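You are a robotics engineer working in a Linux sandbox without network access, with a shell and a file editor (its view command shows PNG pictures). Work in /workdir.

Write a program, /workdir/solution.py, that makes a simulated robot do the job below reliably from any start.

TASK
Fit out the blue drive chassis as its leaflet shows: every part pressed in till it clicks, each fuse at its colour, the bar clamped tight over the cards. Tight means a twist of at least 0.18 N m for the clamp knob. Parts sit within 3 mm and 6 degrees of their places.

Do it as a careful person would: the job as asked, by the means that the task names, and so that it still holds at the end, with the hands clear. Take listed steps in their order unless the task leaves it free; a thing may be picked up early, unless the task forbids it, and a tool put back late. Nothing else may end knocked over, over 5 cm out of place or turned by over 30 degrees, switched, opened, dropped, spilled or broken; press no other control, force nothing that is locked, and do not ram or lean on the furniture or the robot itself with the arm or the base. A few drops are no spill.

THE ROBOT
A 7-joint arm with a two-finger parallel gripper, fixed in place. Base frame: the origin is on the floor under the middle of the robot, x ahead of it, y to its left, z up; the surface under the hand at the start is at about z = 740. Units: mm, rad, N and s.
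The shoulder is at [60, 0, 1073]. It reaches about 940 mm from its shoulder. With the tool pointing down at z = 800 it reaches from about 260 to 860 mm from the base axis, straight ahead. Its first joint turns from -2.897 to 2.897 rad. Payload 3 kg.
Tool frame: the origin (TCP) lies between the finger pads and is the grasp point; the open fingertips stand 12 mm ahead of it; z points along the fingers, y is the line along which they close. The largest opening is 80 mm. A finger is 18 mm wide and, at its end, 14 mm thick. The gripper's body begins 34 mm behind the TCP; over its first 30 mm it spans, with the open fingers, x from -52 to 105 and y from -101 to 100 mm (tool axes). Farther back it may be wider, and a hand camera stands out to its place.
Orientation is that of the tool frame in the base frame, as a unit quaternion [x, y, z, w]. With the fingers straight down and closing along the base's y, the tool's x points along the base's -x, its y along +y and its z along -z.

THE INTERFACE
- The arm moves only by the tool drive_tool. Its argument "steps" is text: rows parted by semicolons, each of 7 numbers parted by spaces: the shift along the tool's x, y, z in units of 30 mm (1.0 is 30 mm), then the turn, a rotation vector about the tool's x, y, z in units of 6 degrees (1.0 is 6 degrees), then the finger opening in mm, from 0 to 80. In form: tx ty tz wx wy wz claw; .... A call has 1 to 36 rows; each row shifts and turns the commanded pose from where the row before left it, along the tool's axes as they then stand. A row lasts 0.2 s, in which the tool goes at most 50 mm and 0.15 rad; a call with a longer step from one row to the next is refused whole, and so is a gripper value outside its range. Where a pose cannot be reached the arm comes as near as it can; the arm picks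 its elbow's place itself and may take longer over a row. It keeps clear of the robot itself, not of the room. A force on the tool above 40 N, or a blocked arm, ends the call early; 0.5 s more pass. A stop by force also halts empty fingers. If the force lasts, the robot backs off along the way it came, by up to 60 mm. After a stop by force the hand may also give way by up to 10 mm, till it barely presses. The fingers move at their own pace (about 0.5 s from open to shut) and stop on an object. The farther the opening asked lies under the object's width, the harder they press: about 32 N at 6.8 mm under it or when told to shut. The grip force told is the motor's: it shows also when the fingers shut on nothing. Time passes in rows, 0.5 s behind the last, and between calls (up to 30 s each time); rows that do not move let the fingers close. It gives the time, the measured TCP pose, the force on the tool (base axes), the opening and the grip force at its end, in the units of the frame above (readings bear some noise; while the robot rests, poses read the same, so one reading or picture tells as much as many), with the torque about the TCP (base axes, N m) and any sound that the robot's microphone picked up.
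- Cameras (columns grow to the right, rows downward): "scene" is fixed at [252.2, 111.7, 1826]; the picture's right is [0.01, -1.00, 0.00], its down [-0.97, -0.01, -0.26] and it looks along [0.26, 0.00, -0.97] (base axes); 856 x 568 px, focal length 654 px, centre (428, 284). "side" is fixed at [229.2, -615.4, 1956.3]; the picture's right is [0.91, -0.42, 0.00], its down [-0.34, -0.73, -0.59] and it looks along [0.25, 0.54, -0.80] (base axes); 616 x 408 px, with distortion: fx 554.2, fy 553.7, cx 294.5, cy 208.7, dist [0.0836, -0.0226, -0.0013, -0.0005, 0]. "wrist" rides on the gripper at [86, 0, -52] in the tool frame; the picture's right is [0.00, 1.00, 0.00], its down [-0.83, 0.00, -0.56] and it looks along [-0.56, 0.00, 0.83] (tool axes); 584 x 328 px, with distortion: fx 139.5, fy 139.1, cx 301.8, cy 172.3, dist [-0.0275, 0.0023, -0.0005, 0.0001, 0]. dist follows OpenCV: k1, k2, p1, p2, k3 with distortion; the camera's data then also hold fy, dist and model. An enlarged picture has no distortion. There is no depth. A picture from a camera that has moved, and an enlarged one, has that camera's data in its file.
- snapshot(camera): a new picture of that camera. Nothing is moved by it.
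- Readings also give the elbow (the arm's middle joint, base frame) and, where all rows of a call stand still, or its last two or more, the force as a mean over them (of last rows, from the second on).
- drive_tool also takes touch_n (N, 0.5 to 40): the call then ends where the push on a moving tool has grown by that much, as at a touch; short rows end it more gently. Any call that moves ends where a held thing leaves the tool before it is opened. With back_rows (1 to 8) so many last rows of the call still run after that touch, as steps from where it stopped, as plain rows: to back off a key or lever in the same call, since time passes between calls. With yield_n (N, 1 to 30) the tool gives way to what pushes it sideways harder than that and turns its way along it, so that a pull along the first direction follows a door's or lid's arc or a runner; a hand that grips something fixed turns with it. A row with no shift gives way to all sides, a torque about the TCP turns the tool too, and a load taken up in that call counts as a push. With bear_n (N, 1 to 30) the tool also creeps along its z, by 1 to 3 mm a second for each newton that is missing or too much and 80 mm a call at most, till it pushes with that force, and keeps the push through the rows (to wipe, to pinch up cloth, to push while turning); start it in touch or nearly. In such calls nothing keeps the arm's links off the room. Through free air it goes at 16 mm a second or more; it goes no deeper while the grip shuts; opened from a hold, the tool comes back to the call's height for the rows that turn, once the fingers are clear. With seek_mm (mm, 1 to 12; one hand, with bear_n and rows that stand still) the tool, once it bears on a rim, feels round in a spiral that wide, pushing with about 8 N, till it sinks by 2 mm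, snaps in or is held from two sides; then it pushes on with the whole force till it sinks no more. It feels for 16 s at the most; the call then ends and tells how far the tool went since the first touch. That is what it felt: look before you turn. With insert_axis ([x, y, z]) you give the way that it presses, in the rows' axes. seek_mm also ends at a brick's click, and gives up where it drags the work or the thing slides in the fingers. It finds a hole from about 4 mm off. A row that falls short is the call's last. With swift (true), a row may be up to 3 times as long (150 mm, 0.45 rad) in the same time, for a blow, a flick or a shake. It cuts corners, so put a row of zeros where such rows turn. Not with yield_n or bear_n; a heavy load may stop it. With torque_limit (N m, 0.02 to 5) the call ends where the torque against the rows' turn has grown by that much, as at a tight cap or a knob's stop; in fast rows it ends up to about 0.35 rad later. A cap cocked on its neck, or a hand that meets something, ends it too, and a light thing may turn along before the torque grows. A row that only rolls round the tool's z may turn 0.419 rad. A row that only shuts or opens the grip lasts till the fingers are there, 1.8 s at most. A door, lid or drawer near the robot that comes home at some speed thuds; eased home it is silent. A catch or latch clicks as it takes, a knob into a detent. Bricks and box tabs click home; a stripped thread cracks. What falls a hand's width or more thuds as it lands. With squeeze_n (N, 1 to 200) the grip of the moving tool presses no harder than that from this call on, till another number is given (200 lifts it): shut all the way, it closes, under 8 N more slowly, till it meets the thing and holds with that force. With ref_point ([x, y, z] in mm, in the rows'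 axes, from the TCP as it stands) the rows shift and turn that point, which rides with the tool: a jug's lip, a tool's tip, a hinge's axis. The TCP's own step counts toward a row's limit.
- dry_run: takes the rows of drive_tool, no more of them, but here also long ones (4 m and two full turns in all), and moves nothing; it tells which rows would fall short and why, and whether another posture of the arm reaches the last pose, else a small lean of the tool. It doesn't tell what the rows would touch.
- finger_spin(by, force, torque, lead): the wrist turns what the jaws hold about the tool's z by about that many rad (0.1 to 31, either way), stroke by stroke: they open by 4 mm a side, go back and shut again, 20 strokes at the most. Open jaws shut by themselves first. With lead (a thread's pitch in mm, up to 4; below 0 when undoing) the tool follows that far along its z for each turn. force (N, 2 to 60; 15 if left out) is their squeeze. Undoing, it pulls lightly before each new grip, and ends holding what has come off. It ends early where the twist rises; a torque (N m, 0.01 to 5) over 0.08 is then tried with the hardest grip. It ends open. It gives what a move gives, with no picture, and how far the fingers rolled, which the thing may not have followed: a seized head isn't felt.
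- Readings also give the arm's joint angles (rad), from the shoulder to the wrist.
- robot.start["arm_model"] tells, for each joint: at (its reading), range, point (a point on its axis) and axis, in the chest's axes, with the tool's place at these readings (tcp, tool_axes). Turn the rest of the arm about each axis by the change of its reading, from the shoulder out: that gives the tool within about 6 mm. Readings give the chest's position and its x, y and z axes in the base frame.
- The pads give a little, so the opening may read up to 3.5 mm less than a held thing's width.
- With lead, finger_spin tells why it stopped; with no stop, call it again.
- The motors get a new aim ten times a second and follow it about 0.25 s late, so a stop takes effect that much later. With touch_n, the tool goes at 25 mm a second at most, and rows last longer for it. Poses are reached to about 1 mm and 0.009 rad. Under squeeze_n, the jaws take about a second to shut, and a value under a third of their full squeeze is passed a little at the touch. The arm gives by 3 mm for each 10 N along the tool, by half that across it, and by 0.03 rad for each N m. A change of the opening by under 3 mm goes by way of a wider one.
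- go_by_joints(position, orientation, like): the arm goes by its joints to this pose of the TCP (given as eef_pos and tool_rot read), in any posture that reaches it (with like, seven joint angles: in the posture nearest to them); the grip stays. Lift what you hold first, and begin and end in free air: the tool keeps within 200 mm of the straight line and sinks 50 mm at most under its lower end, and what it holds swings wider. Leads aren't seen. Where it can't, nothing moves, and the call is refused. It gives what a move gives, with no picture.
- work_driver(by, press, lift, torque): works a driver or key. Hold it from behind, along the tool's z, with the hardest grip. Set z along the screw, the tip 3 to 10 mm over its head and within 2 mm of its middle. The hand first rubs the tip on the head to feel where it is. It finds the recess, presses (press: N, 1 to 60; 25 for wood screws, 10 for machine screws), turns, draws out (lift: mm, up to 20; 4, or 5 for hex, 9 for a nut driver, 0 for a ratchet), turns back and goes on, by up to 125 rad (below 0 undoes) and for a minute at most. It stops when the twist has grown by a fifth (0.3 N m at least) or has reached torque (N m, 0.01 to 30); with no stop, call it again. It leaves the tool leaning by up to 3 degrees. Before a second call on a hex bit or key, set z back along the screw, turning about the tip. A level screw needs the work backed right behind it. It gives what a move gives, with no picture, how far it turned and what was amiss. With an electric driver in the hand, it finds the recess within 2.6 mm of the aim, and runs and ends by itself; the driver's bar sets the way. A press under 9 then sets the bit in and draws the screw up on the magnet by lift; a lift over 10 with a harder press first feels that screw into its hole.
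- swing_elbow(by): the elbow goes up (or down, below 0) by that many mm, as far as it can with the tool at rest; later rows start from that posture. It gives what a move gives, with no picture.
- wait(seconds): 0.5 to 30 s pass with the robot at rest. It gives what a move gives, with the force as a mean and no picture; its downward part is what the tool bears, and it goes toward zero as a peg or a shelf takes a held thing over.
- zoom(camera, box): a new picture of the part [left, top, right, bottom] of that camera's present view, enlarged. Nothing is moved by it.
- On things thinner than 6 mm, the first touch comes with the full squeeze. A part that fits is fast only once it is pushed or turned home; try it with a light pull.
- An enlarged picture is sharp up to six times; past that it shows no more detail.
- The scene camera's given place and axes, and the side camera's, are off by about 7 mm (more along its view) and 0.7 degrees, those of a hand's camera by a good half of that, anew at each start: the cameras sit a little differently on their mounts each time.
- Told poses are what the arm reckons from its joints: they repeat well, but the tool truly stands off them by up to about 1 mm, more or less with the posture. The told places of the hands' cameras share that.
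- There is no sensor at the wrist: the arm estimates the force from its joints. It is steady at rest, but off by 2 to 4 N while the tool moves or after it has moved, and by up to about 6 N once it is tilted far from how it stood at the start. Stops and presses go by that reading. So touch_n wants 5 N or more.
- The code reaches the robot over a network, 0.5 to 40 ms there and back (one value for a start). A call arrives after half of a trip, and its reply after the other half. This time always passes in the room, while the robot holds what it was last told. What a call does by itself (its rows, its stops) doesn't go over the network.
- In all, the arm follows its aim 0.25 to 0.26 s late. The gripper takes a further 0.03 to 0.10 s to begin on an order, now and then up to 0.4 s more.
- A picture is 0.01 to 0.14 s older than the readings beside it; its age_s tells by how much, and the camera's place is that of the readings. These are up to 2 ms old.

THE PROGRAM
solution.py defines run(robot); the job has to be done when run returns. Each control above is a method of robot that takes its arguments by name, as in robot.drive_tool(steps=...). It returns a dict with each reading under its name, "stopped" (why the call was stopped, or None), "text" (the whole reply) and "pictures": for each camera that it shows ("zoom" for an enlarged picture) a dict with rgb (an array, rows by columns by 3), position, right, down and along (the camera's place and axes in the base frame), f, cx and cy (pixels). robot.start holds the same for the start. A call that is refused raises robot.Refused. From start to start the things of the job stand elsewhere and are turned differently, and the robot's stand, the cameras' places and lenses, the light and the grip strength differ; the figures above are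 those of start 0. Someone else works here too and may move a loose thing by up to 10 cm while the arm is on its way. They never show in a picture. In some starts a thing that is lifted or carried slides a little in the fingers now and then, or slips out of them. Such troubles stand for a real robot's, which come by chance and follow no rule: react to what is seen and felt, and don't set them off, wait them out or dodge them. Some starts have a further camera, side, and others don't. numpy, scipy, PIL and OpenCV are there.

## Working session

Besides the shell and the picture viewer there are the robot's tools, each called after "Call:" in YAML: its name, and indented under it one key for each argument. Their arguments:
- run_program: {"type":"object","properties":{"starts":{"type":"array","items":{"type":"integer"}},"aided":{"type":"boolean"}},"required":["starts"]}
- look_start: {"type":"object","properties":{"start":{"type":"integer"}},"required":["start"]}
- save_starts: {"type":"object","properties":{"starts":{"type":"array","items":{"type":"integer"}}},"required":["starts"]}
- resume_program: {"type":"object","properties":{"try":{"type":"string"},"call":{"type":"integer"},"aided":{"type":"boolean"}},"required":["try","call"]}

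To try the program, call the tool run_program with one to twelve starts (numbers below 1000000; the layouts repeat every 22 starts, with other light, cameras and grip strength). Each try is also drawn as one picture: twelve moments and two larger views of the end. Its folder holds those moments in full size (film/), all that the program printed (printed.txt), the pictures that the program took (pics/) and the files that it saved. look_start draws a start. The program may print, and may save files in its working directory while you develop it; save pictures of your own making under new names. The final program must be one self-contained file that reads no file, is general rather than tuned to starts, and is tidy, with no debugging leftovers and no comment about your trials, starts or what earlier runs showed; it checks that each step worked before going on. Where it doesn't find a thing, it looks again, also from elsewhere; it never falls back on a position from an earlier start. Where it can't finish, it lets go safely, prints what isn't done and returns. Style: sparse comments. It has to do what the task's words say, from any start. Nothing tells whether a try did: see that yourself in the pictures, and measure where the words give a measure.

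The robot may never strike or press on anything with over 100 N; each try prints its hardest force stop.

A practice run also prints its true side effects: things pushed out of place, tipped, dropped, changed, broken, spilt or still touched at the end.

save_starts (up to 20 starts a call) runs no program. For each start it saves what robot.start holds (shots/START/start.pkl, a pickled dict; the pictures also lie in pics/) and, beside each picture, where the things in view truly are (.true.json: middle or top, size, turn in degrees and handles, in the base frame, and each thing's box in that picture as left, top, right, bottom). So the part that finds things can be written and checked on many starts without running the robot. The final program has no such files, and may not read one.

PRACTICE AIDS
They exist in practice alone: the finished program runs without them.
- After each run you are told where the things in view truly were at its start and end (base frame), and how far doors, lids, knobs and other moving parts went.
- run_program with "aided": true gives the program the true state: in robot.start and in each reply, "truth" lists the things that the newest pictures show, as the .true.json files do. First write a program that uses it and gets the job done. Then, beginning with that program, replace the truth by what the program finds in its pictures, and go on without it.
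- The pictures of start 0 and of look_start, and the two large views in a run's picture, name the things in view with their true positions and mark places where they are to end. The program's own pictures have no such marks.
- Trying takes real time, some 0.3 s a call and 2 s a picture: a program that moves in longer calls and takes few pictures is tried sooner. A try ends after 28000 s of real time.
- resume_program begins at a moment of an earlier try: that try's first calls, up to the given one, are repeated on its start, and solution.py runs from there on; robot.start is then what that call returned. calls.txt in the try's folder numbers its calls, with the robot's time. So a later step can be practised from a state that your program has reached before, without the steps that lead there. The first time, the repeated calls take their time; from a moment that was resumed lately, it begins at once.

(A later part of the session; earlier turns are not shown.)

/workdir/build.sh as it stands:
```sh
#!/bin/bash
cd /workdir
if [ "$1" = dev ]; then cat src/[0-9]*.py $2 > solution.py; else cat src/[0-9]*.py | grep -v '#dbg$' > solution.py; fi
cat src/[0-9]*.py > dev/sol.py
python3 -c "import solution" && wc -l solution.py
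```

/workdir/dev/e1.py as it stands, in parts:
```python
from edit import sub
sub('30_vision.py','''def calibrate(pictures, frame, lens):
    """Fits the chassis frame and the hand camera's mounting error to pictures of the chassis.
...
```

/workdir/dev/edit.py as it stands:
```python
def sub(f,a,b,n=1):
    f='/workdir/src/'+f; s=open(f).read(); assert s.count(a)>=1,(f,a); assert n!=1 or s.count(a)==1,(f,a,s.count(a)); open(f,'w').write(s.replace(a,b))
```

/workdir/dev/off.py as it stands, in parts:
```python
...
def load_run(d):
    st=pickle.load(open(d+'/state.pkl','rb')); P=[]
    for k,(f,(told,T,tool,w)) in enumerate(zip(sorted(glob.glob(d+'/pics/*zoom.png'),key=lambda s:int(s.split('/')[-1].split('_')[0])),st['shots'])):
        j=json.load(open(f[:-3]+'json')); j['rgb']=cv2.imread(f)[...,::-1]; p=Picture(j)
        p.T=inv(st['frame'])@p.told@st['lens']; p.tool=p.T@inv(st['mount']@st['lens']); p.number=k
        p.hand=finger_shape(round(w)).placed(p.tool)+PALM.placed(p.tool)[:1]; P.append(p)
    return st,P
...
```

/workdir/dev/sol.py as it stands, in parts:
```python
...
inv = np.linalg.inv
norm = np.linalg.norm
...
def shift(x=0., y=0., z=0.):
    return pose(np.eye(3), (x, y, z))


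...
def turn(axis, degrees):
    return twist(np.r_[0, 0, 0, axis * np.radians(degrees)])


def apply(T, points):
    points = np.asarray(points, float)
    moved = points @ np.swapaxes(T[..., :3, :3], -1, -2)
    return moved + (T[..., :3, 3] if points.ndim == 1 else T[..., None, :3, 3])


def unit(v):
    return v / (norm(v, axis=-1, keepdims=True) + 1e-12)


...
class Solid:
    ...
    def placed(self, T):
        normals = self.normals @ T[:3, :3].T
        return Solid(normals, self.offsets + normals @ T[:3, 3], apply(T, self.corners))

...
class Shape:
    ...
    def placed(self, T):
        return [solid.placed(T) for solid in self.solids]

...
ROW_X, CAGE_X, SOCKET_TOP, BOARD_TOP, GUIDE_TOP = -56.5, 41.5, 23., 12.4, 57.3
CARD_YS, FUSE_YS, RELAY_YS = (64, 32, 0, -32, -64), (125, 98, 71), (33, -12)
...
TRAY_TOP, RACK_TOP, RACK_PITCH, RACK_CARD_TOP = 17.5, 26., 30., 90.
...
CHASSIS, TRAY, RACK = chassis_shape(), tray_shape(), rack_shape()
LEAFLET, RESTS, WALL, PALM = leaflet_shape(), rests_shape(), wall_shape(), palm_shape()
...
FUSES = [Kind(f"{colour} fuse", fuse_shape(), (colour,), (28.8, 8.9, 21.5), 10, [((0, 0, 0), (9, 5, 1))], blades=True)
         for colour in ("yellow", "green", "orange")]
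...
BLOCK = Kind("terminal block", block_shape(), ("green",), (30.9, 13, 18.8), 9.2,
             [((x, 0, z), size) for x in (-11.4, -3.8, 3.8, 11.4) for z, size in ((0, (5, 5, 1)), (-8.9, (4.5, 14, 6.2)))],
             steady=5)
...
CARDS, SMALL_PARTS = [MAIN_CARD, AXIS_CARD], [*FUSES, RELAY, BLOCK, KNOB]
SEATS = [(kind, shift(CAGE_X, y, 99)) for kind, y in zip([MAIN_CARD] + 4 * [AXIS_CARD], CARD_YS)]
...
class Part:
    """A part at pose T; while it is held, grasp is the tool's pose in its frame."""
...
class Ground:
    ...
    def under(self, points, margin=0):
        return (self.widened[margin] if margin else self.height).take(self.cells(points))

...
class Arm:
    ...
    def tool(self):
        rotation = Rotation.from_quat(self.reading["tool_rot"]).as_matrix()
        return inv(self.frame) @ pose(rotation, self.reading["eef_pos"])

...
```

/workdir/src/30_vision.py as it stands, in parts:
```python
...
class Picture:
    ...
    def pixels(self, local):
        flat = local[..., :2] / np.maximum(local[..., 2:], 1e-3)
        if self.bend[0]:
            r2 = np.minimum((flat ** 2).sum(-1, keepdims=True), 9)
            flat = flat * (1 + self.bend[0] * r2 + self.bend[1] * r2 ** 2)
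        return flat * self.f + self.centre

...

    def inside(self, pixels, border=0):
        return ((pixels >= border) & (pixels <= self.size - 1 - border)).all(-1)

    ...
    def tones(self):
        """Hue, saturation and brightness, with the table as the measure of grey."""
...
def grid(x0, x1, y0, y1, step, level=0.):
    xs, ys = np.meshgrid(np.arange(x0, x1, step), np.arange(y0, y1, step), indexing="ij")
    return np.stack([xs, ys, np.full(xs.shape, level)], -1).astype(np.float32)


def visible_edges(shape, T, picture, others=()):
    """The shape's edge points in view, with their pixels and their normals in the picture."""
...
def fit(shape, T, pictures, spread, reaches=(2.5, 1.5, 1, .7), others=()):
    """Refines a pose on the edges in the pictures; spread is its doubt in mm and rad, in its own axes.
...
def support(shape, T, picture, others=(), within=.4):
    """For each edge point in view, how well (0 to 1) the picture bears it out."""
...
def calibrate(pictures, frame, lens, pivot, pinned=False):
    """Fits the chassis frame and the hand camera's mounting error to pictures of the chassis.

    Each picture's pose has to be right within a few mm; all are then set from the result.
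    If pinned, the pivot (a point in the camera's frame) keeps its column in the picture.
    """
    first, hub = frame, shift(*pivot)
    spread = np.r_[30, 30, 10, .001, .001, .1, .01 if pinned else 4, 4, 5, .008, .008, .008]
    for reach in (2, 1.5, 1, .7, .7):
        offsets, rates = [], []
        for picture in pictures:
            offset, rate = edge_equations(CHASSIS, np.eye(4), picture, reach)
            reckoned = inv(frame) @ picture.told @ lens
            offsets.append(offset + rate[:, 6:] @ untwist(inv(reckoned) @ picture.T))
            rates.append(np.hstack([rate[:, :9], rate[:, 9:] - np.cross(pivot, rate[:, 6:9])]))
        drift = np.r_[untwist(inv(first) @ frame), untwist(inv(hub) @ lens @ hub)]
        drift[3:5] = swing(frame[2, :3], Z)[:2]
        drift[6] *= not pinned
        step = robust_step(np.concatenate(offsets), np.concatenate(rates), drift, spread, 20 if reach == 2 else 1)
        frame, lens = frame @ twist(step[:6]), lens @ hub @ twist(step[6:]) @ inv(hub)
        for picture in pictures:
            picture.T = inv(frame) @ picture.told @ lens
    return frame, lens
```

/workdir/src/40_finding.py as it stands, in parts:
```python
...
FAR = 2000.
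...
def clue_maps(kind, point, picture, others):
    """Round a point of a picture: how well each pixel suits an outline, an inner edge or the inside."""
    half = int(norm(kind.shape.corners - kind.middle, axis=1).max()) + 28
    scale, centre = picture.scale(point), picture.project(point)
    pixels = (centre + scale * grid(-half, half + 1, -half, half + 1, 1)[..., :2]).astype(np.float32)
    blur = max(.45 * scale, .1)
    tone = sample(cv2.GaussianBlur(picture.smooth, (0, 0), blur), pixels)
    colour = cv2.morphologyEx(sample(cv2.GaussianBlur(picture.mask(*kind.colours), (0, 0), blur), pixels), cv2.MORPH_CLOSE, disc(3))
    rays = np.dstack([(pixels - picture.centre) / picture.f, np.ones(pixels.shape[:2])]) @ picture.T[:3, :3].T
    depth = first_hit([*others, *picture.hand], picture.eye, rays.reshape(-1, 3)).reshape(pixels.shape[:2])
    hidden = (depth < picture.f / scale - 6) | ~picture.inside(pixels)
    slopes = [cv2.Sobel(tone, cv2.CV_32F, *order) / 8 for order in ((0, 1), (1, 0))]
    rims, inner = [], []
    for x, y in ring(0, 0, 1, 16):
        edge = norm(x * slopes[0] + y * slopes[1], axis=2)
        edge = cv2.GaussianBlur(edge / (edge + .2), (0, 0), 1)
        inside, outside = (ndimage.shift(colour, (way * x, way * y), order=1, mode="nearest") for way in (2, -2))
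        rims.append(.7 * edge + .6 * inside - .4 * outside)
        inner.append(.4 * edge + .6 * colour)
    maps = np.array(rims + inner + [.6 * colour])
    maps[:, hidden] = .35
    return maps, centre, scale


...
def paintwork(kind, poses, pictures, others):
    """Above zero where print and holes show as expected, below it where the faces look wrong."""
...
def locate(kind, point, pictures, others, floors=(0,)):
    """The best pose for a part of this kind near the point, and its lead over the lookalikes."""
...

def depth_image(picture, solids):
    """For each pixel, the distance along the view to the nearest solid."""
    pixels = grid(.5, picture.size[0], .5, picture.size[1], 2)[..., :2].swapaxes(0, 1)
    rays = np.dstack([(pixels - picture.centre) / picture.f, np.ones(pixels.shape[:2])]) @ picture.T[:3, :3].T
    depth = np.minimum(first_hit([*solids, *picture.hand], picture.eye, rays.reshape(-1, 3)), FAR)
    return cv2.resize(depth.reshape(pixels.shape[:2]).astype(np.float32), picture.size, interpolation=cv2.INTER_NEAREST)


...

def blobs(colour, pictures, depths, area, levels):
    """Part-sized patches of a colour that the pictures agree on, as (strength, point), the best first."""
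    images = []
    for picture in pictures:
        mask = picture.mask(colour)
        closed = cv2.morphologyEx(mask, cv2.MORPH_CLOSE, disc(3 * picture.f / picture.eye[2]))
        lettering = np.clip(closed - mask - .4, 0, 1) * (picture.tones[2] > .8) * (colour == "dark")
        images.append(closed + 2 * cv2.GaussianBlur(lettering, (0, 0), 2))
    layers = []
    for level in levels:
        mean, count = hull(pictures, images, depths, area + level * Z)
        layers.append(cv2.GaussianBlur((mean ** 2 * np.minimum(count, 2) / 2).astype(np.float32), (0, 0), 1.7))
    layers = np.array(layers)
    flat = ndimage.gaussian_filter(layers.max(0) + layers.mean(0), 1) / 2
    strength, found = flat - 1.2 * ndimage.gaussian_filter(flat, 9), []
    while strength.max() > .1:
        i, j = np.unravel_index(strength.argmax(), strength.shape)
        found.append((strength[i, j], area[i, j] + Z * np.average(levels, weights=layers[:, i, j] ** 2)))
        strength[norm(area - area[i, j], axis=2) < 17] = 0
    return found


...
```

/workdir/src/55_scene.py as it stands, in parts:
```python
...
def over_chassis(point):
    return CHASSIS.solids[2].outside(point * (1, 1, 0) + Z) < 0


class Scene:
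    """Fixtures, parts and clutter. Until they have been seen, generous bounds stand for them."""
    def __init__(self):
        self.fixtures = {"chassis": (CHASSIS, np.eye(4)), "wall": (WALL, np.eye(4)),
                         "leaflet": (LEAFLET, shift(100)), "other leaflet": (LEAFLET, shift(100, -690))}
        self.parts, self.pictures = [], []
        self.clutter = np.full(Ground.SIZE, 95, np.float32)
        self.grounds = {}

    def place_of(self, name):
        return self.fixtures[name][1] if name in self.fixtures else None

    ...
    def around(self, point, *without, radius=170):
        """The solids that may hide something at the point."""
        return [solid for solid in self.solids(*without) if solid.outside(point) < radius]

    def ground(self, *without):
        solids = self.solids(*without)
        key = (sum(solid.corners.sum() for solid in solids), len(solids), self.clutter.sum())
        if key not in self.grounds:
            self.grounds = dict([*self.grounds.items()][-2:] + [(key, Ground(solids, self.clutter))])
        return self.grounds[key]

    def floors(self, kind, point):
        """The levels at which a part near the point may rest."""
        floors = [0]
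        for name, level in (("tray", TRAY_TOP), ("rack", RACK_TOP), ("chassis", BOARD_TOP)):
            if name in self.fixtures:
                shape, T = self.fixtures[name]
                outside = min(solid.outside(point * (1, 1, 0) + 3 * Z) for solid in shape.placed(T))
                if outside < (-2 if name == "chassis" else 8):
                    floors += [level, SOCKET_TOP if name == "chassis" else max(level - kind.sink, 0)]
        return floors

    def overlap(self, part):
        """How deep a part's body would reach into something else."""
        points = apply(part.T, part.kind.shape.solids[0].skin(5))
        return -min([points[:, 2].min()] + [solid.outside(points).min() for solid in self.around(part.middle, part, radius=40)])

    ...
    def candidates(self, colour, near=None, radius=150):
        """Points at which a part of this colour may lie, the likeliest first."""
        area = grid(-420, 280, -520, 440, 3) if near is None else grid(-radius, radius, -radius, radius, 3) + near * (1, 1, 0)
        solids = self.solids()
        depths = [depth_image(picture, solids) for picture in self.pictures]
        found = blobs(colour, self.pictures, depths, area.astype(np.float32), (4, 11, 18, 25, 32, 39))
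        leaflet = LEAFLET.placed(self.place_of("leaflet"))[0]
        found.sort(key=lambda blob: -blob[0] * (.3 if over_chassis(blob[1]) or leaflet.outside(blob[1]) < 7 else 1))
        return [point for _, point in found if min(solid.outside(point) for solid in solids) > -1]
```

View /workdir/pics/a.png

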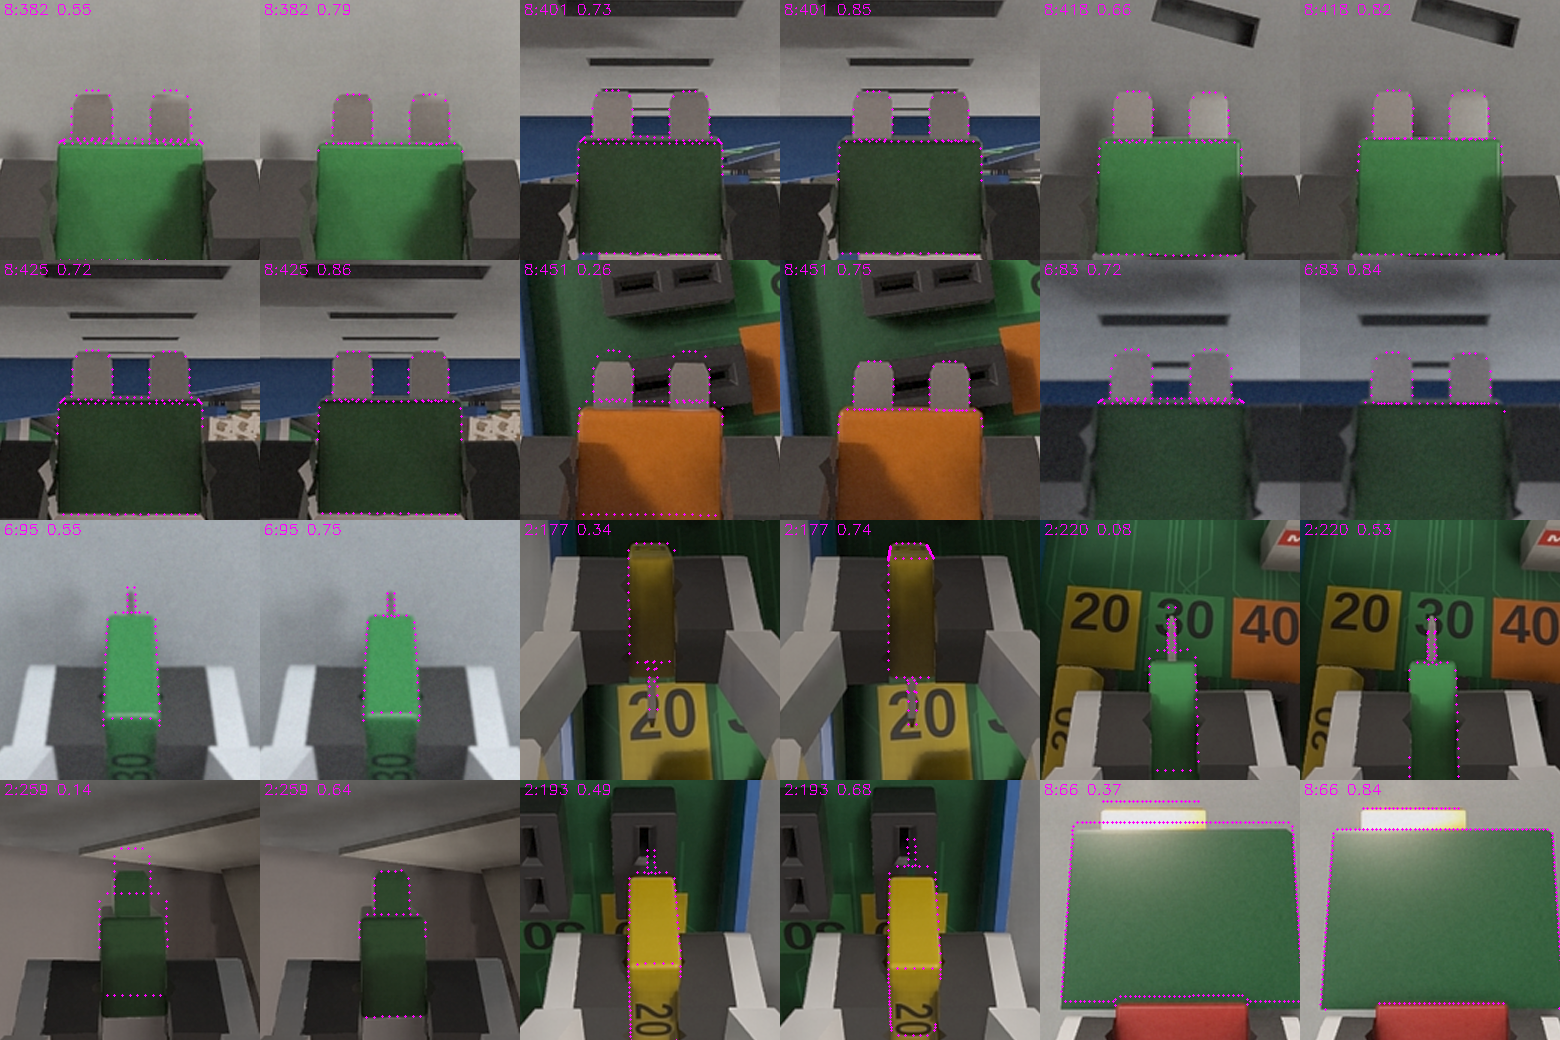

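```bash
cd /workdir/dev; cat > e2.py <<'E'
from edit import sub
sub('30_vision.py','''    def inside(self, pixels, border=0):''','''    def rays(self, pixels):
        return np.dstack([(pixels - self.centre) / self.f, np.ones(pixels.shape[:2])]) @ self.T[:3, :3].T

    def inside(self, pixels, border=0):''')
sub('40_finding.py','''    rays = np.dstack([(pixels - picture.centre) / picture.f, np.ones(pixels.shape[:2])]) @ picture.T[:3, :3].T
''','''    rays = picture.rays(pixels)
''',2)
sub('40_finding.py','''def depth_image(picture, solids):''','''def close_merit(kind, T, picture, others=()):
    """How well one close picture bears a pose out. The edges across it count most, as they tell the height."""
    across = abs(visible_edges(kind.shape, T, picture, others)[2][:, 1]) > .7
    if len(across) < 3:
        return 0.
    merit = .4 * paintwork(kind, [T], [picture], others) if kind in SMALL_PARTS else 0
    for which, within, weight in ((across, .5, .7), (~across, .9, .3)):
        merit += weight * support(kind.shape, T, picture, others, within)[which].sum() / (which.sum() + 4)
    return merit


def held_pose(kind, grasp, picture):
    """A held part's merit and pose: as the grasp has it, unless the picture clearly shows otherwise."""
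    closing, upward = abs(grasp[:3, 1]), (picture.tool @ inv(grasp))[2, :3] ** 2
    spread = np.r_[.35 + .1 * closing + upward * (1 - closing), .008 + .03 * closing]
    down, crosswise = unit(picture.tool[2, :3] * (-1, 0, -1)), unit(np.cross(apply(inv(picture.tool), picture.eye), Y))

    def trial(slide, angle, doubt):
        start = picture.tool @ shift(*slide) @ turn(Y, angle) @ inv(grasp)
        T, _ = fit(kind.shape, start, [picture], spread, (2, 1.2, .8, .6))
        return close_merit(kind, T, picture) - doubt, T

    best = trial(0 * Z, 0, 0)
    slides = [(mm * down, 0, .04 + .006 * mm) for mm in (2, 4, 6, 8, 10, 13)]
    others = [(mm * crosswise, angle, .12 + .01 * abs(mm) + .1 * bool(angle) + .002 * abs(angle))
              for mm, angle in product((-5, -2.5, 0, 2.5, 5), range(-28, 29, 7))]
    for slide, angle, doubt in slides + others:
        if best[0] + doubt < .85:
            best = max(best, trial(slide, angle, doubt), key=lambda found: found[0])
    return best


def depth_image(picture, solids):''')
sub('40_finding.py','''def blobs(colour, pictures''','''def unexplained(colour, picture, depth):
    """The colour's mask, weakened where the chassis itself or what is fitted there accounts for it."""
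    rays = picture.rays(np.dstack(np.meshgrid(*map(np.arange, picture.size))))
    x, y, z = np.moveaxis(picture.eye + depth[..., None] * rays, -1, 0)
    chassis = (np.maximum(abs(x) - 97, abs(y) - 148.3) < 5 * (colour == "blue")) & (depth < FAR)
    board = chassis & (abs(z - BOARD_TOP) < 1.5) & ((abs(x + 24) > 14) | (abs(y - 98) > 41))
    weight = np.where(chassis & ~board, .4, 1).astype(np.float32)
    if colour == "green" and board.any():
        value = picture.tones[2][board]
        weight[board] = np.clip(2.5 * value / np.median(value) - 2.9, 0, 1)
    return weight * picture.mask(colour)


def blobs(colour, pictures''')
sub('40_finding.py','''    for picture in pictures:
        mask = picture.mask(colour)
        closed''','''    for picture, depth in zip(pictures, depths):
        mask = unexplained(colour, picture, depth)
        closed''')
sub('55_scene.py','''        found = blobs(colour, self.pictures, depths, area.astype(np.float32), (4, 11, 18, 25, 32, 39))
        leaflet = LEAFLET.placed(self.place_of("leaflet"))[0]
        found.sort(key=lambda blob: -blob[0] * (.3 if over_chassis(blob[1]) or leaflet.outside(blob[1]) < 7 else 1))
''','''        found = blobs(colour, self.pictures, depths, area.astype(np.float32), range(4, 40 if near is None else 61, 7))
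        leaflet = LEAFLET.placed(self.place_of("leaflet"))[0]

        def unlikely(point):
            return leaflet.outside(point) < 7 or any(norm(point - blank) < 15 for blank in self.blanks)

        found.sort(key=lambda blob: -blob[0] * (.3 if unlikely(blob[1]) else 1))
''')
sub('55_scene.py','self.parts, self.pictures = [], []','self.parts, self.pictures, self.blanks = [], [], []')
sub('55_scene.py','''        floors = [0]
        for name, level in (("tray", TRAY_TOP), ("rack", RACK_TOP), ("chassis", BOARD_TOP)):
            if name in self.fixtures:
                shape, T = self.fixtures[name]
                outside = min(solid.outside(point * (1, 1, 0) + 3 * Z) for solid in shape.placed(T))
                if outside < (-2 if name == "chassis" else 8):
                    floors += [level, SOCKET_TOP if name == "chassis" else max(level - kind.sink, 0)]
        return floors
''','''        if over_chassis(point):
            highest = self.ground().under(point + grid(-12, 13, -12, 13, 6)).max()
            return list(np.arange(BOARD_TOP, max(highest, SOCKET_TOP) + 1, 5.3))
        floors = [0]
        for name, level in (("tray", TRAY_TOP), ("rack", RACK_TOP)):
            if name in self.fixtures:
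                shape, T = self.fixtures[name]
                if shape.placed(T)[0].outside(point * (1, 1, 0) + 3 * Z) < 8:
                    floors += [level, max(level - kind.sink, 0)]
        return floors
''')
sub('55_scene.py','(1, 1, 0) + Z) < 0','(1, 1, 0) + 6 * Z) < -2')
E
python3 e2.py; cd ..; ./build.sh dev; cd dev; cat > t_drop.py <<'E'
from off import *
import sys
def scene_of(st,P,nums,fitted):
    s=Scene(); sh=dict(chassis=CHASSIS,wall=WALL,leaflet=LEAFLET,tray=TRAY,rack=RACK,rests=RESTS); sh['other leaflet']=LEAFLET
    s.fixtures={k:(sh[k],T) for k,T in st['fix'].items()}; s.clutter[:]=0
    s.parts=[Part(SEATS[i][0],SEATS[i][1],fitted=True) for i in fitted]; s.pictures=[P[n] for n in nums]; return s
for run,nums,fitted,near,kinds in (('014_start0',range(116,124),range(12),(-55,-101,30),[BLOCK,FUSES[1]]),('015_start10',range(81,88),range(6),(-55,98,33),[FUSES[1],BLOCK])):
    st,P=load_run('/workdir/runs/'+run); s=scene_of(st,P,nums,fitted)
    if run[2]=='4': s.parts[-1].T=shift(ROW_X,-75,42)
    t=time.time(); c=s.candidates('green',np.array(near,float)); print(run,[p.round().tolist() for p in c[:8]],time.time()-t)
    for point in c[:2]:
        views=s.views(point,3)
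        for kind in kinds:
            t=time.time(); part,lead=locate(kind,point,views,s.around(point),s.floors(kind,point)); print('  ',kind.name,part.middle,part.T[2,:3],'%.2f %.2f'%(part.merit,lead),'overlap %.1f'%s.overlap(part),[v.number for v in views],s.floors(kind,point)[-1],'%.1f s'%(time.time()-t))
    for col in ('dark','yellow','orange','blue','red'): print('   ',col,[p.round().tolist() for p in s.candidates(col,np.array(near,float))[:8]])
E
OMP_NUM_THREADS=1 python3 t_drop.py
```

```text
2208 solution.py
014_start0 [[-205.0, -107.0, 19.0], [-64.0, -137.0, 37.0], [-61.0, -119.0, 33.0], [-19.0, -110.0, 19.0]] 0.5714738368988037
   terminal block [-206.38 -109.67   18.17] [ 0. -0.  1.] 0.86 0.34 overlap -8.7 [123, 121, 122] 0 0.9 s
   green fuse [-205.58 -109.13   17.72] [-0.    0.21  0.98] 0.46 0.16 overlap -6.3 [123, 121, 122] 0 1.0 s
   terminal block [ -57.83 -132.57   31.17] [-0.02  0.97  0.24] 1.11 0.30 overlap 0.7 [120, 119, 116] 28.299999999999997 1.7 s
   green fuse [ -55.94 -134.72   30.27] [0.03 0.27 0.96] 0.28 0.03 overlap 4.3 [120, 119, 116] 28.299999999999997 1.6 s
    dark [[53.0, -17.0, 25.0], [56.0, -50.0, 22.0], [50.0, -230.0, 20.0], [35.0, -17.0, 40.0], [-28.0, -251.0, 22.0], [44.0, -158.0, 8.0], [92.0, -158.0, 13.0], [-28.0, 1.0, 21.0]]
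    yellow []
    orange []
    blue [[59.0, -155.0, 15.0], [77.0, -155.0, 15.0], [92.0, -92.0, 55.0]]
    red []
015_start10 [[-205.0, -28.0, 60.0], [-61.0, -52.0, 46.0]] 0.44782328605651855
   green fuse [-222.44  -45.09   25.68] [-0.09 -0.05  1.  ] -0.20 0.36 overlap -13.5 [86] 0 0.4 s
   terminal block [-193.42  -44.19   21.56] [-0.   -0.02  1.  ] -0.19 0.16 overlap -12.0 [86] 0 0.3 s
   green fuse [-55.24 -48.41  32.4 ] [-0.06  0.1   0.99] 0.18 0.09 overlap 2.5 [87, 85, 86] 23.0 1.4 s
   terminal block [-55.59 -62.58  25.11] [-0.01  1.    0.03] 0.34 0.00 overlap 4.4 [87, 85, 86] 23.0 1.4 s
    dark [[74.0, 218.0, 14.0], [-142.0, 155.0, 14.0], [-115.0, 161.0, 14.0], [92.0, 218.0, 9.0], [-97.0, 164.0, 16.0], [-28.0, 245.0, 22.0], [-82.0, 173.0, 13.0], [-139.0, -40.0, 13.0]]
    yellow []
    orange []
    blue [[59.0, 158.0, 11.0], [77.0, 155.0, 14.0], [41.0, 155.0, 21.0]]
    red []
```

```bash
cd /workdir/dev; cat > e3.py <<'E'
from edit import sub
sub('40_finding.py','''    board = chassis & (abs(z - BOARD_TOP) < 1.5) & ((abs(x + 24) > 14) | (abs(y - 98) > 41))
    weight = np.where(chassis & ~board, .4, 1).astype(np.float32)
    if colour == "green" and board.any():
        value = picture.tones[2][board]
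        weight[board] = np.clip(2.5 * value / np.median(value) - 2.9, 0, 1)
    return weight * picture.mask(colour)
''','''    board = chassis & (abs(z - BOARD_TOP) < 1.5)
    own = {kind.colours[0]: (abs(x + 24) < 14) & (abs(y - label) < 14) for kind, label in zip(FUSES, FUSE_YS)}
    own["green"] |= ~board & ((y < -38) | (z > SOCKET_TOP + 2))
    weight = np.where(chassis & own.get(colour, ~board), .5, 1).astype(np.float32)
    if colour == "green" and board.any():
        value = picture.tones[2]
        weight[chassis] *= np.clip(2.5 * value[chassis] / np.median(value[board]) - 2.8, .2, 1)
    return weight * picture.mask(colour)
''')
sub('40_finding.py','while strength.max() > .1:','while strength.max() > .04:')
E
python3 e3.py; cd ..; ./build.sh dev; cd dev;  OMP_NUM_THREADS=1 python3 t_drop.py; cat t_stock.py | head -40; cat t_blob.py | head -40
```

```text
2210 solution.py
014_start0 [[-205.0, -107.0, 19.0], [-64.0, -134.0, 40.0], [-61.0, -116.0, 30.0], [-19.0, -110.0, 22.0], [-1.0, -113.0, 19.0], [-187.0, -107.0, 27.0], [-46.0, -125.0, 37.0], [-13.0, -86.0, 21.0]] 0.5658140182495117
   terminal block [-206.38 -109.67   18.17] [ 0. -0.  1.] 0.86 0.34 overlap -8.7 [123, 121, 122] 0 0.9 s
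   green fuse [-205.58 -109.13   17.72] [-0.    0.21  0.98] 0.46 0.16 overlap -6.3 [123, 121, 122] 0 0.7 s
   terminal block [ -57.82 -132.58   31.2 ] [-0.02  0.97  0.24] 1.11 0.30 overlap 0.7 [120, 119, 116] 23.0 1.3 s
   green fuse [ -59.95 -131.98   28.09] [-0.02  0.66  0.75] 0.27 0.03 overlap 4.7 [120, 119, 116] 23.0 1.1 s
    dark [[53.0, -17.0, 26.0], [56.0, -50.0, 23.0], [50.0, -230.0, 20.0], [35.0, -17.0, 41.0], [-28.0, -251.0, 22.0], [44.0, -158.0, 8.0], [92.0, -158.0, 13.0], [71.0, -14.0, 18.0]]
    yellow []
    orange [[-64.0, 46.0, 58.0]]
    blue [[59.0, -155.0, 16.0], [77.0, -155.0, 16.0], [92.0, -92.0, 53.0], [8.0, -149.0, 20.0], [41.0, -152.0, 25.0], [92.0, -110.0, 50.0], [92.0, -50.0, 59.0], [-10.0, -149.0, 21.0]]
    red []
015_start10 [[-46.0, 98.0, 44.0], [-205.0, -28.0, 60.0], [-28.0, 98.0, 40.0], [-4.0, 101.0, 20.0], [-64.0, -52.0, 53.0], [-22.0, 14.0, 19.0], [-22.0, -4.0, 18.0]] 0.3609445095062256
   green fuse [-40.21  98.02  34.53] [ 0.01 -0.    1.  ] 0.64 0.31 overlap -0.7 [81, 82, 83] 23.0 1.5 s
   terminal block [-36.92 101.5   28.13] [0.03 0.01 1.  ] 0.19 0.11 overlap 4.0 [81, 82, 83] 23.0 1.7 s
   green fuse [-222.44  -45.09   25.68] [-0.09 -0.05  1.  ] -0.20 0.36 overlap -13.5 [86] 0 0.3 s
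   terminal block [-193.42  -44.19   21.56] [-0.   -0.02  1.  ] -0.19 0.16 overlap -12.0 [86] 0 0.4 s
    dark [[74.0, 218.0, 14.0], [-142.0, 155.0, 14.0], [-115.0, 161.0, 14.0], [92.0, 218.0, 9.0], [-97.0, 164.0, 16.0], [-28.0, 245.0, 22.0], [-82.0, 173.0, 13.0], [-139.0, -40.0, 13.0]]
    yellow [[-58.0, 125.0, 46.0], [-40.0, 125.0, 37.0], [-76.0, 125.0, 41.0], [-22.0, 128.0, 17.0]]
    orange [[-25.0, 71.0, 18.0]]
    blue [[59.0, 155.0, 13.0], [77.0, 155.0, 15.0], [92.0, 92.0, 52.0], [41.0, 155.0, 22.0], [92.0, 110.0, 52.0], [-88.0, 149.0, 20.0], [92.0, -52.0, 60.0], [92.0, -13.0, 59.0]]
    red []
from off import *
import sys,re
from multiprocessing import Pool
class Fake:
    class Refused(Exception): pass
    def __init__(s,k): s.start=pickle.load(open(f'/workdir/shots/{k}/start.pkl','rb'))
def cell_of(s,st):
    c=Cell(Fake(s)); c.arm.set_frame(st['frame']); c.arm.lens=st['lens']; return c
def one(s):
    st,P=load_run(run_dir(s,'01[123]')); c=cell_of(s,st); LOG.clear(); t=time.time()
    f=Finder(c); c.scene.pictures=P[:15]; f.survey=lambda:None
    def views(point,count=3,*a):
        keep=c.scene.pictures; c.scene.pictures=P; v=c.scene.views(point,count); c.scene.pictures=keep; return v
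    c.views=views
    f.take_stock()
    sc=c.scene; pickle.dump(dict(fix={k:v[1] for k,v in sc.fixtures.items()},parts=[(p.kind.name,p.T,p.merit) for p in sc.parts],clutter=sc.clutter[::4,::4]),open(f'scene{s}.pkl','wb'))
    open(f'scene{s}.log','w').write('\n'.join(LOG))
    miss=[k.name for k in SMALL_PARTS+CARDS+[BAR] if f.missing(k)]
    bad=[]
    for n,cc,yaw,tilt in truth_of(st):
        n={'clamp knob':'knob','retaining bar':'bar'}.get(n,n)
        d=[norm(apply(p.T,(p.kind.shape.corners.min(0)+p.kind.shape.corners.max(0))/2)-cc) for p in sc.parts if p.kind.name==n]
        if min(d+[999])>(7 if 'axis' in n else 3.5): bad.append((n,round(min(d+[999]),1)))
    return f"{s} t{time.time()-t:.0f} miss {miss} bad {bad} ex {sum('examine' in l for l in LOG)} merits {' '.join('%.0f'%(p.merit*100) for p in sc.parts)}"
if __name__=='__main__':
    for r in Pool(2).imap(one,eval(sys.argv[1])): print(r,flush=True)
from t_loc import *
C={'relay':'dark','clamp knob':'dark','terminal block':'green','green fuse':'green','yellow fuse':'yellow','orange fuse':'orange','main card':'red','axis card':'blue'}
for s in range(22):
    st,P=load_run(run_dir(s,'01[123]')); Q=P[:15]; fixed=CHASSIS.solids+TRAY.placed(F[s]['tray'])+LEAFLET.placed(F[s]['leaflet'])
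    area=grid(-400,290,-520,420,3); t=time.time(); tr=truth_of(st); line=[]
    for col in ('dark','green','yellow','orange','red','blue'):
        B=blobs(col,Q,area,(4,11,18,25,32) if col not in ('red','blue') else (74,80,86),fixed); o=[]
        for v,p in B:
            d=[norm((c-p)[:2]) for n,c,_,_ in tr if C.get(n)==col]
            o.append(f"{min(d):.0f}" if min(d)<16 else f"({v*100:.0f}:{p[0]:.0f},{p[1]:.0f})")
        last=max([i for i,x in enumerate(o) if x[0]!='(']+[0]); n=sum(x[0]!='(' for x in o)
        miss=[c for nn,c,_,_ in tr if C.get(nn)==col and not any(norm((c-p)[:2])<16 for v,p in B)]
        line.append(f"{col[0]}:{' '.join(o[:last+1])}+{len(o)-last-1}"+(f" MISS{miss}" if miss else ''))
    print(s,' | '.join(line),round(time.time()-t,1))
```

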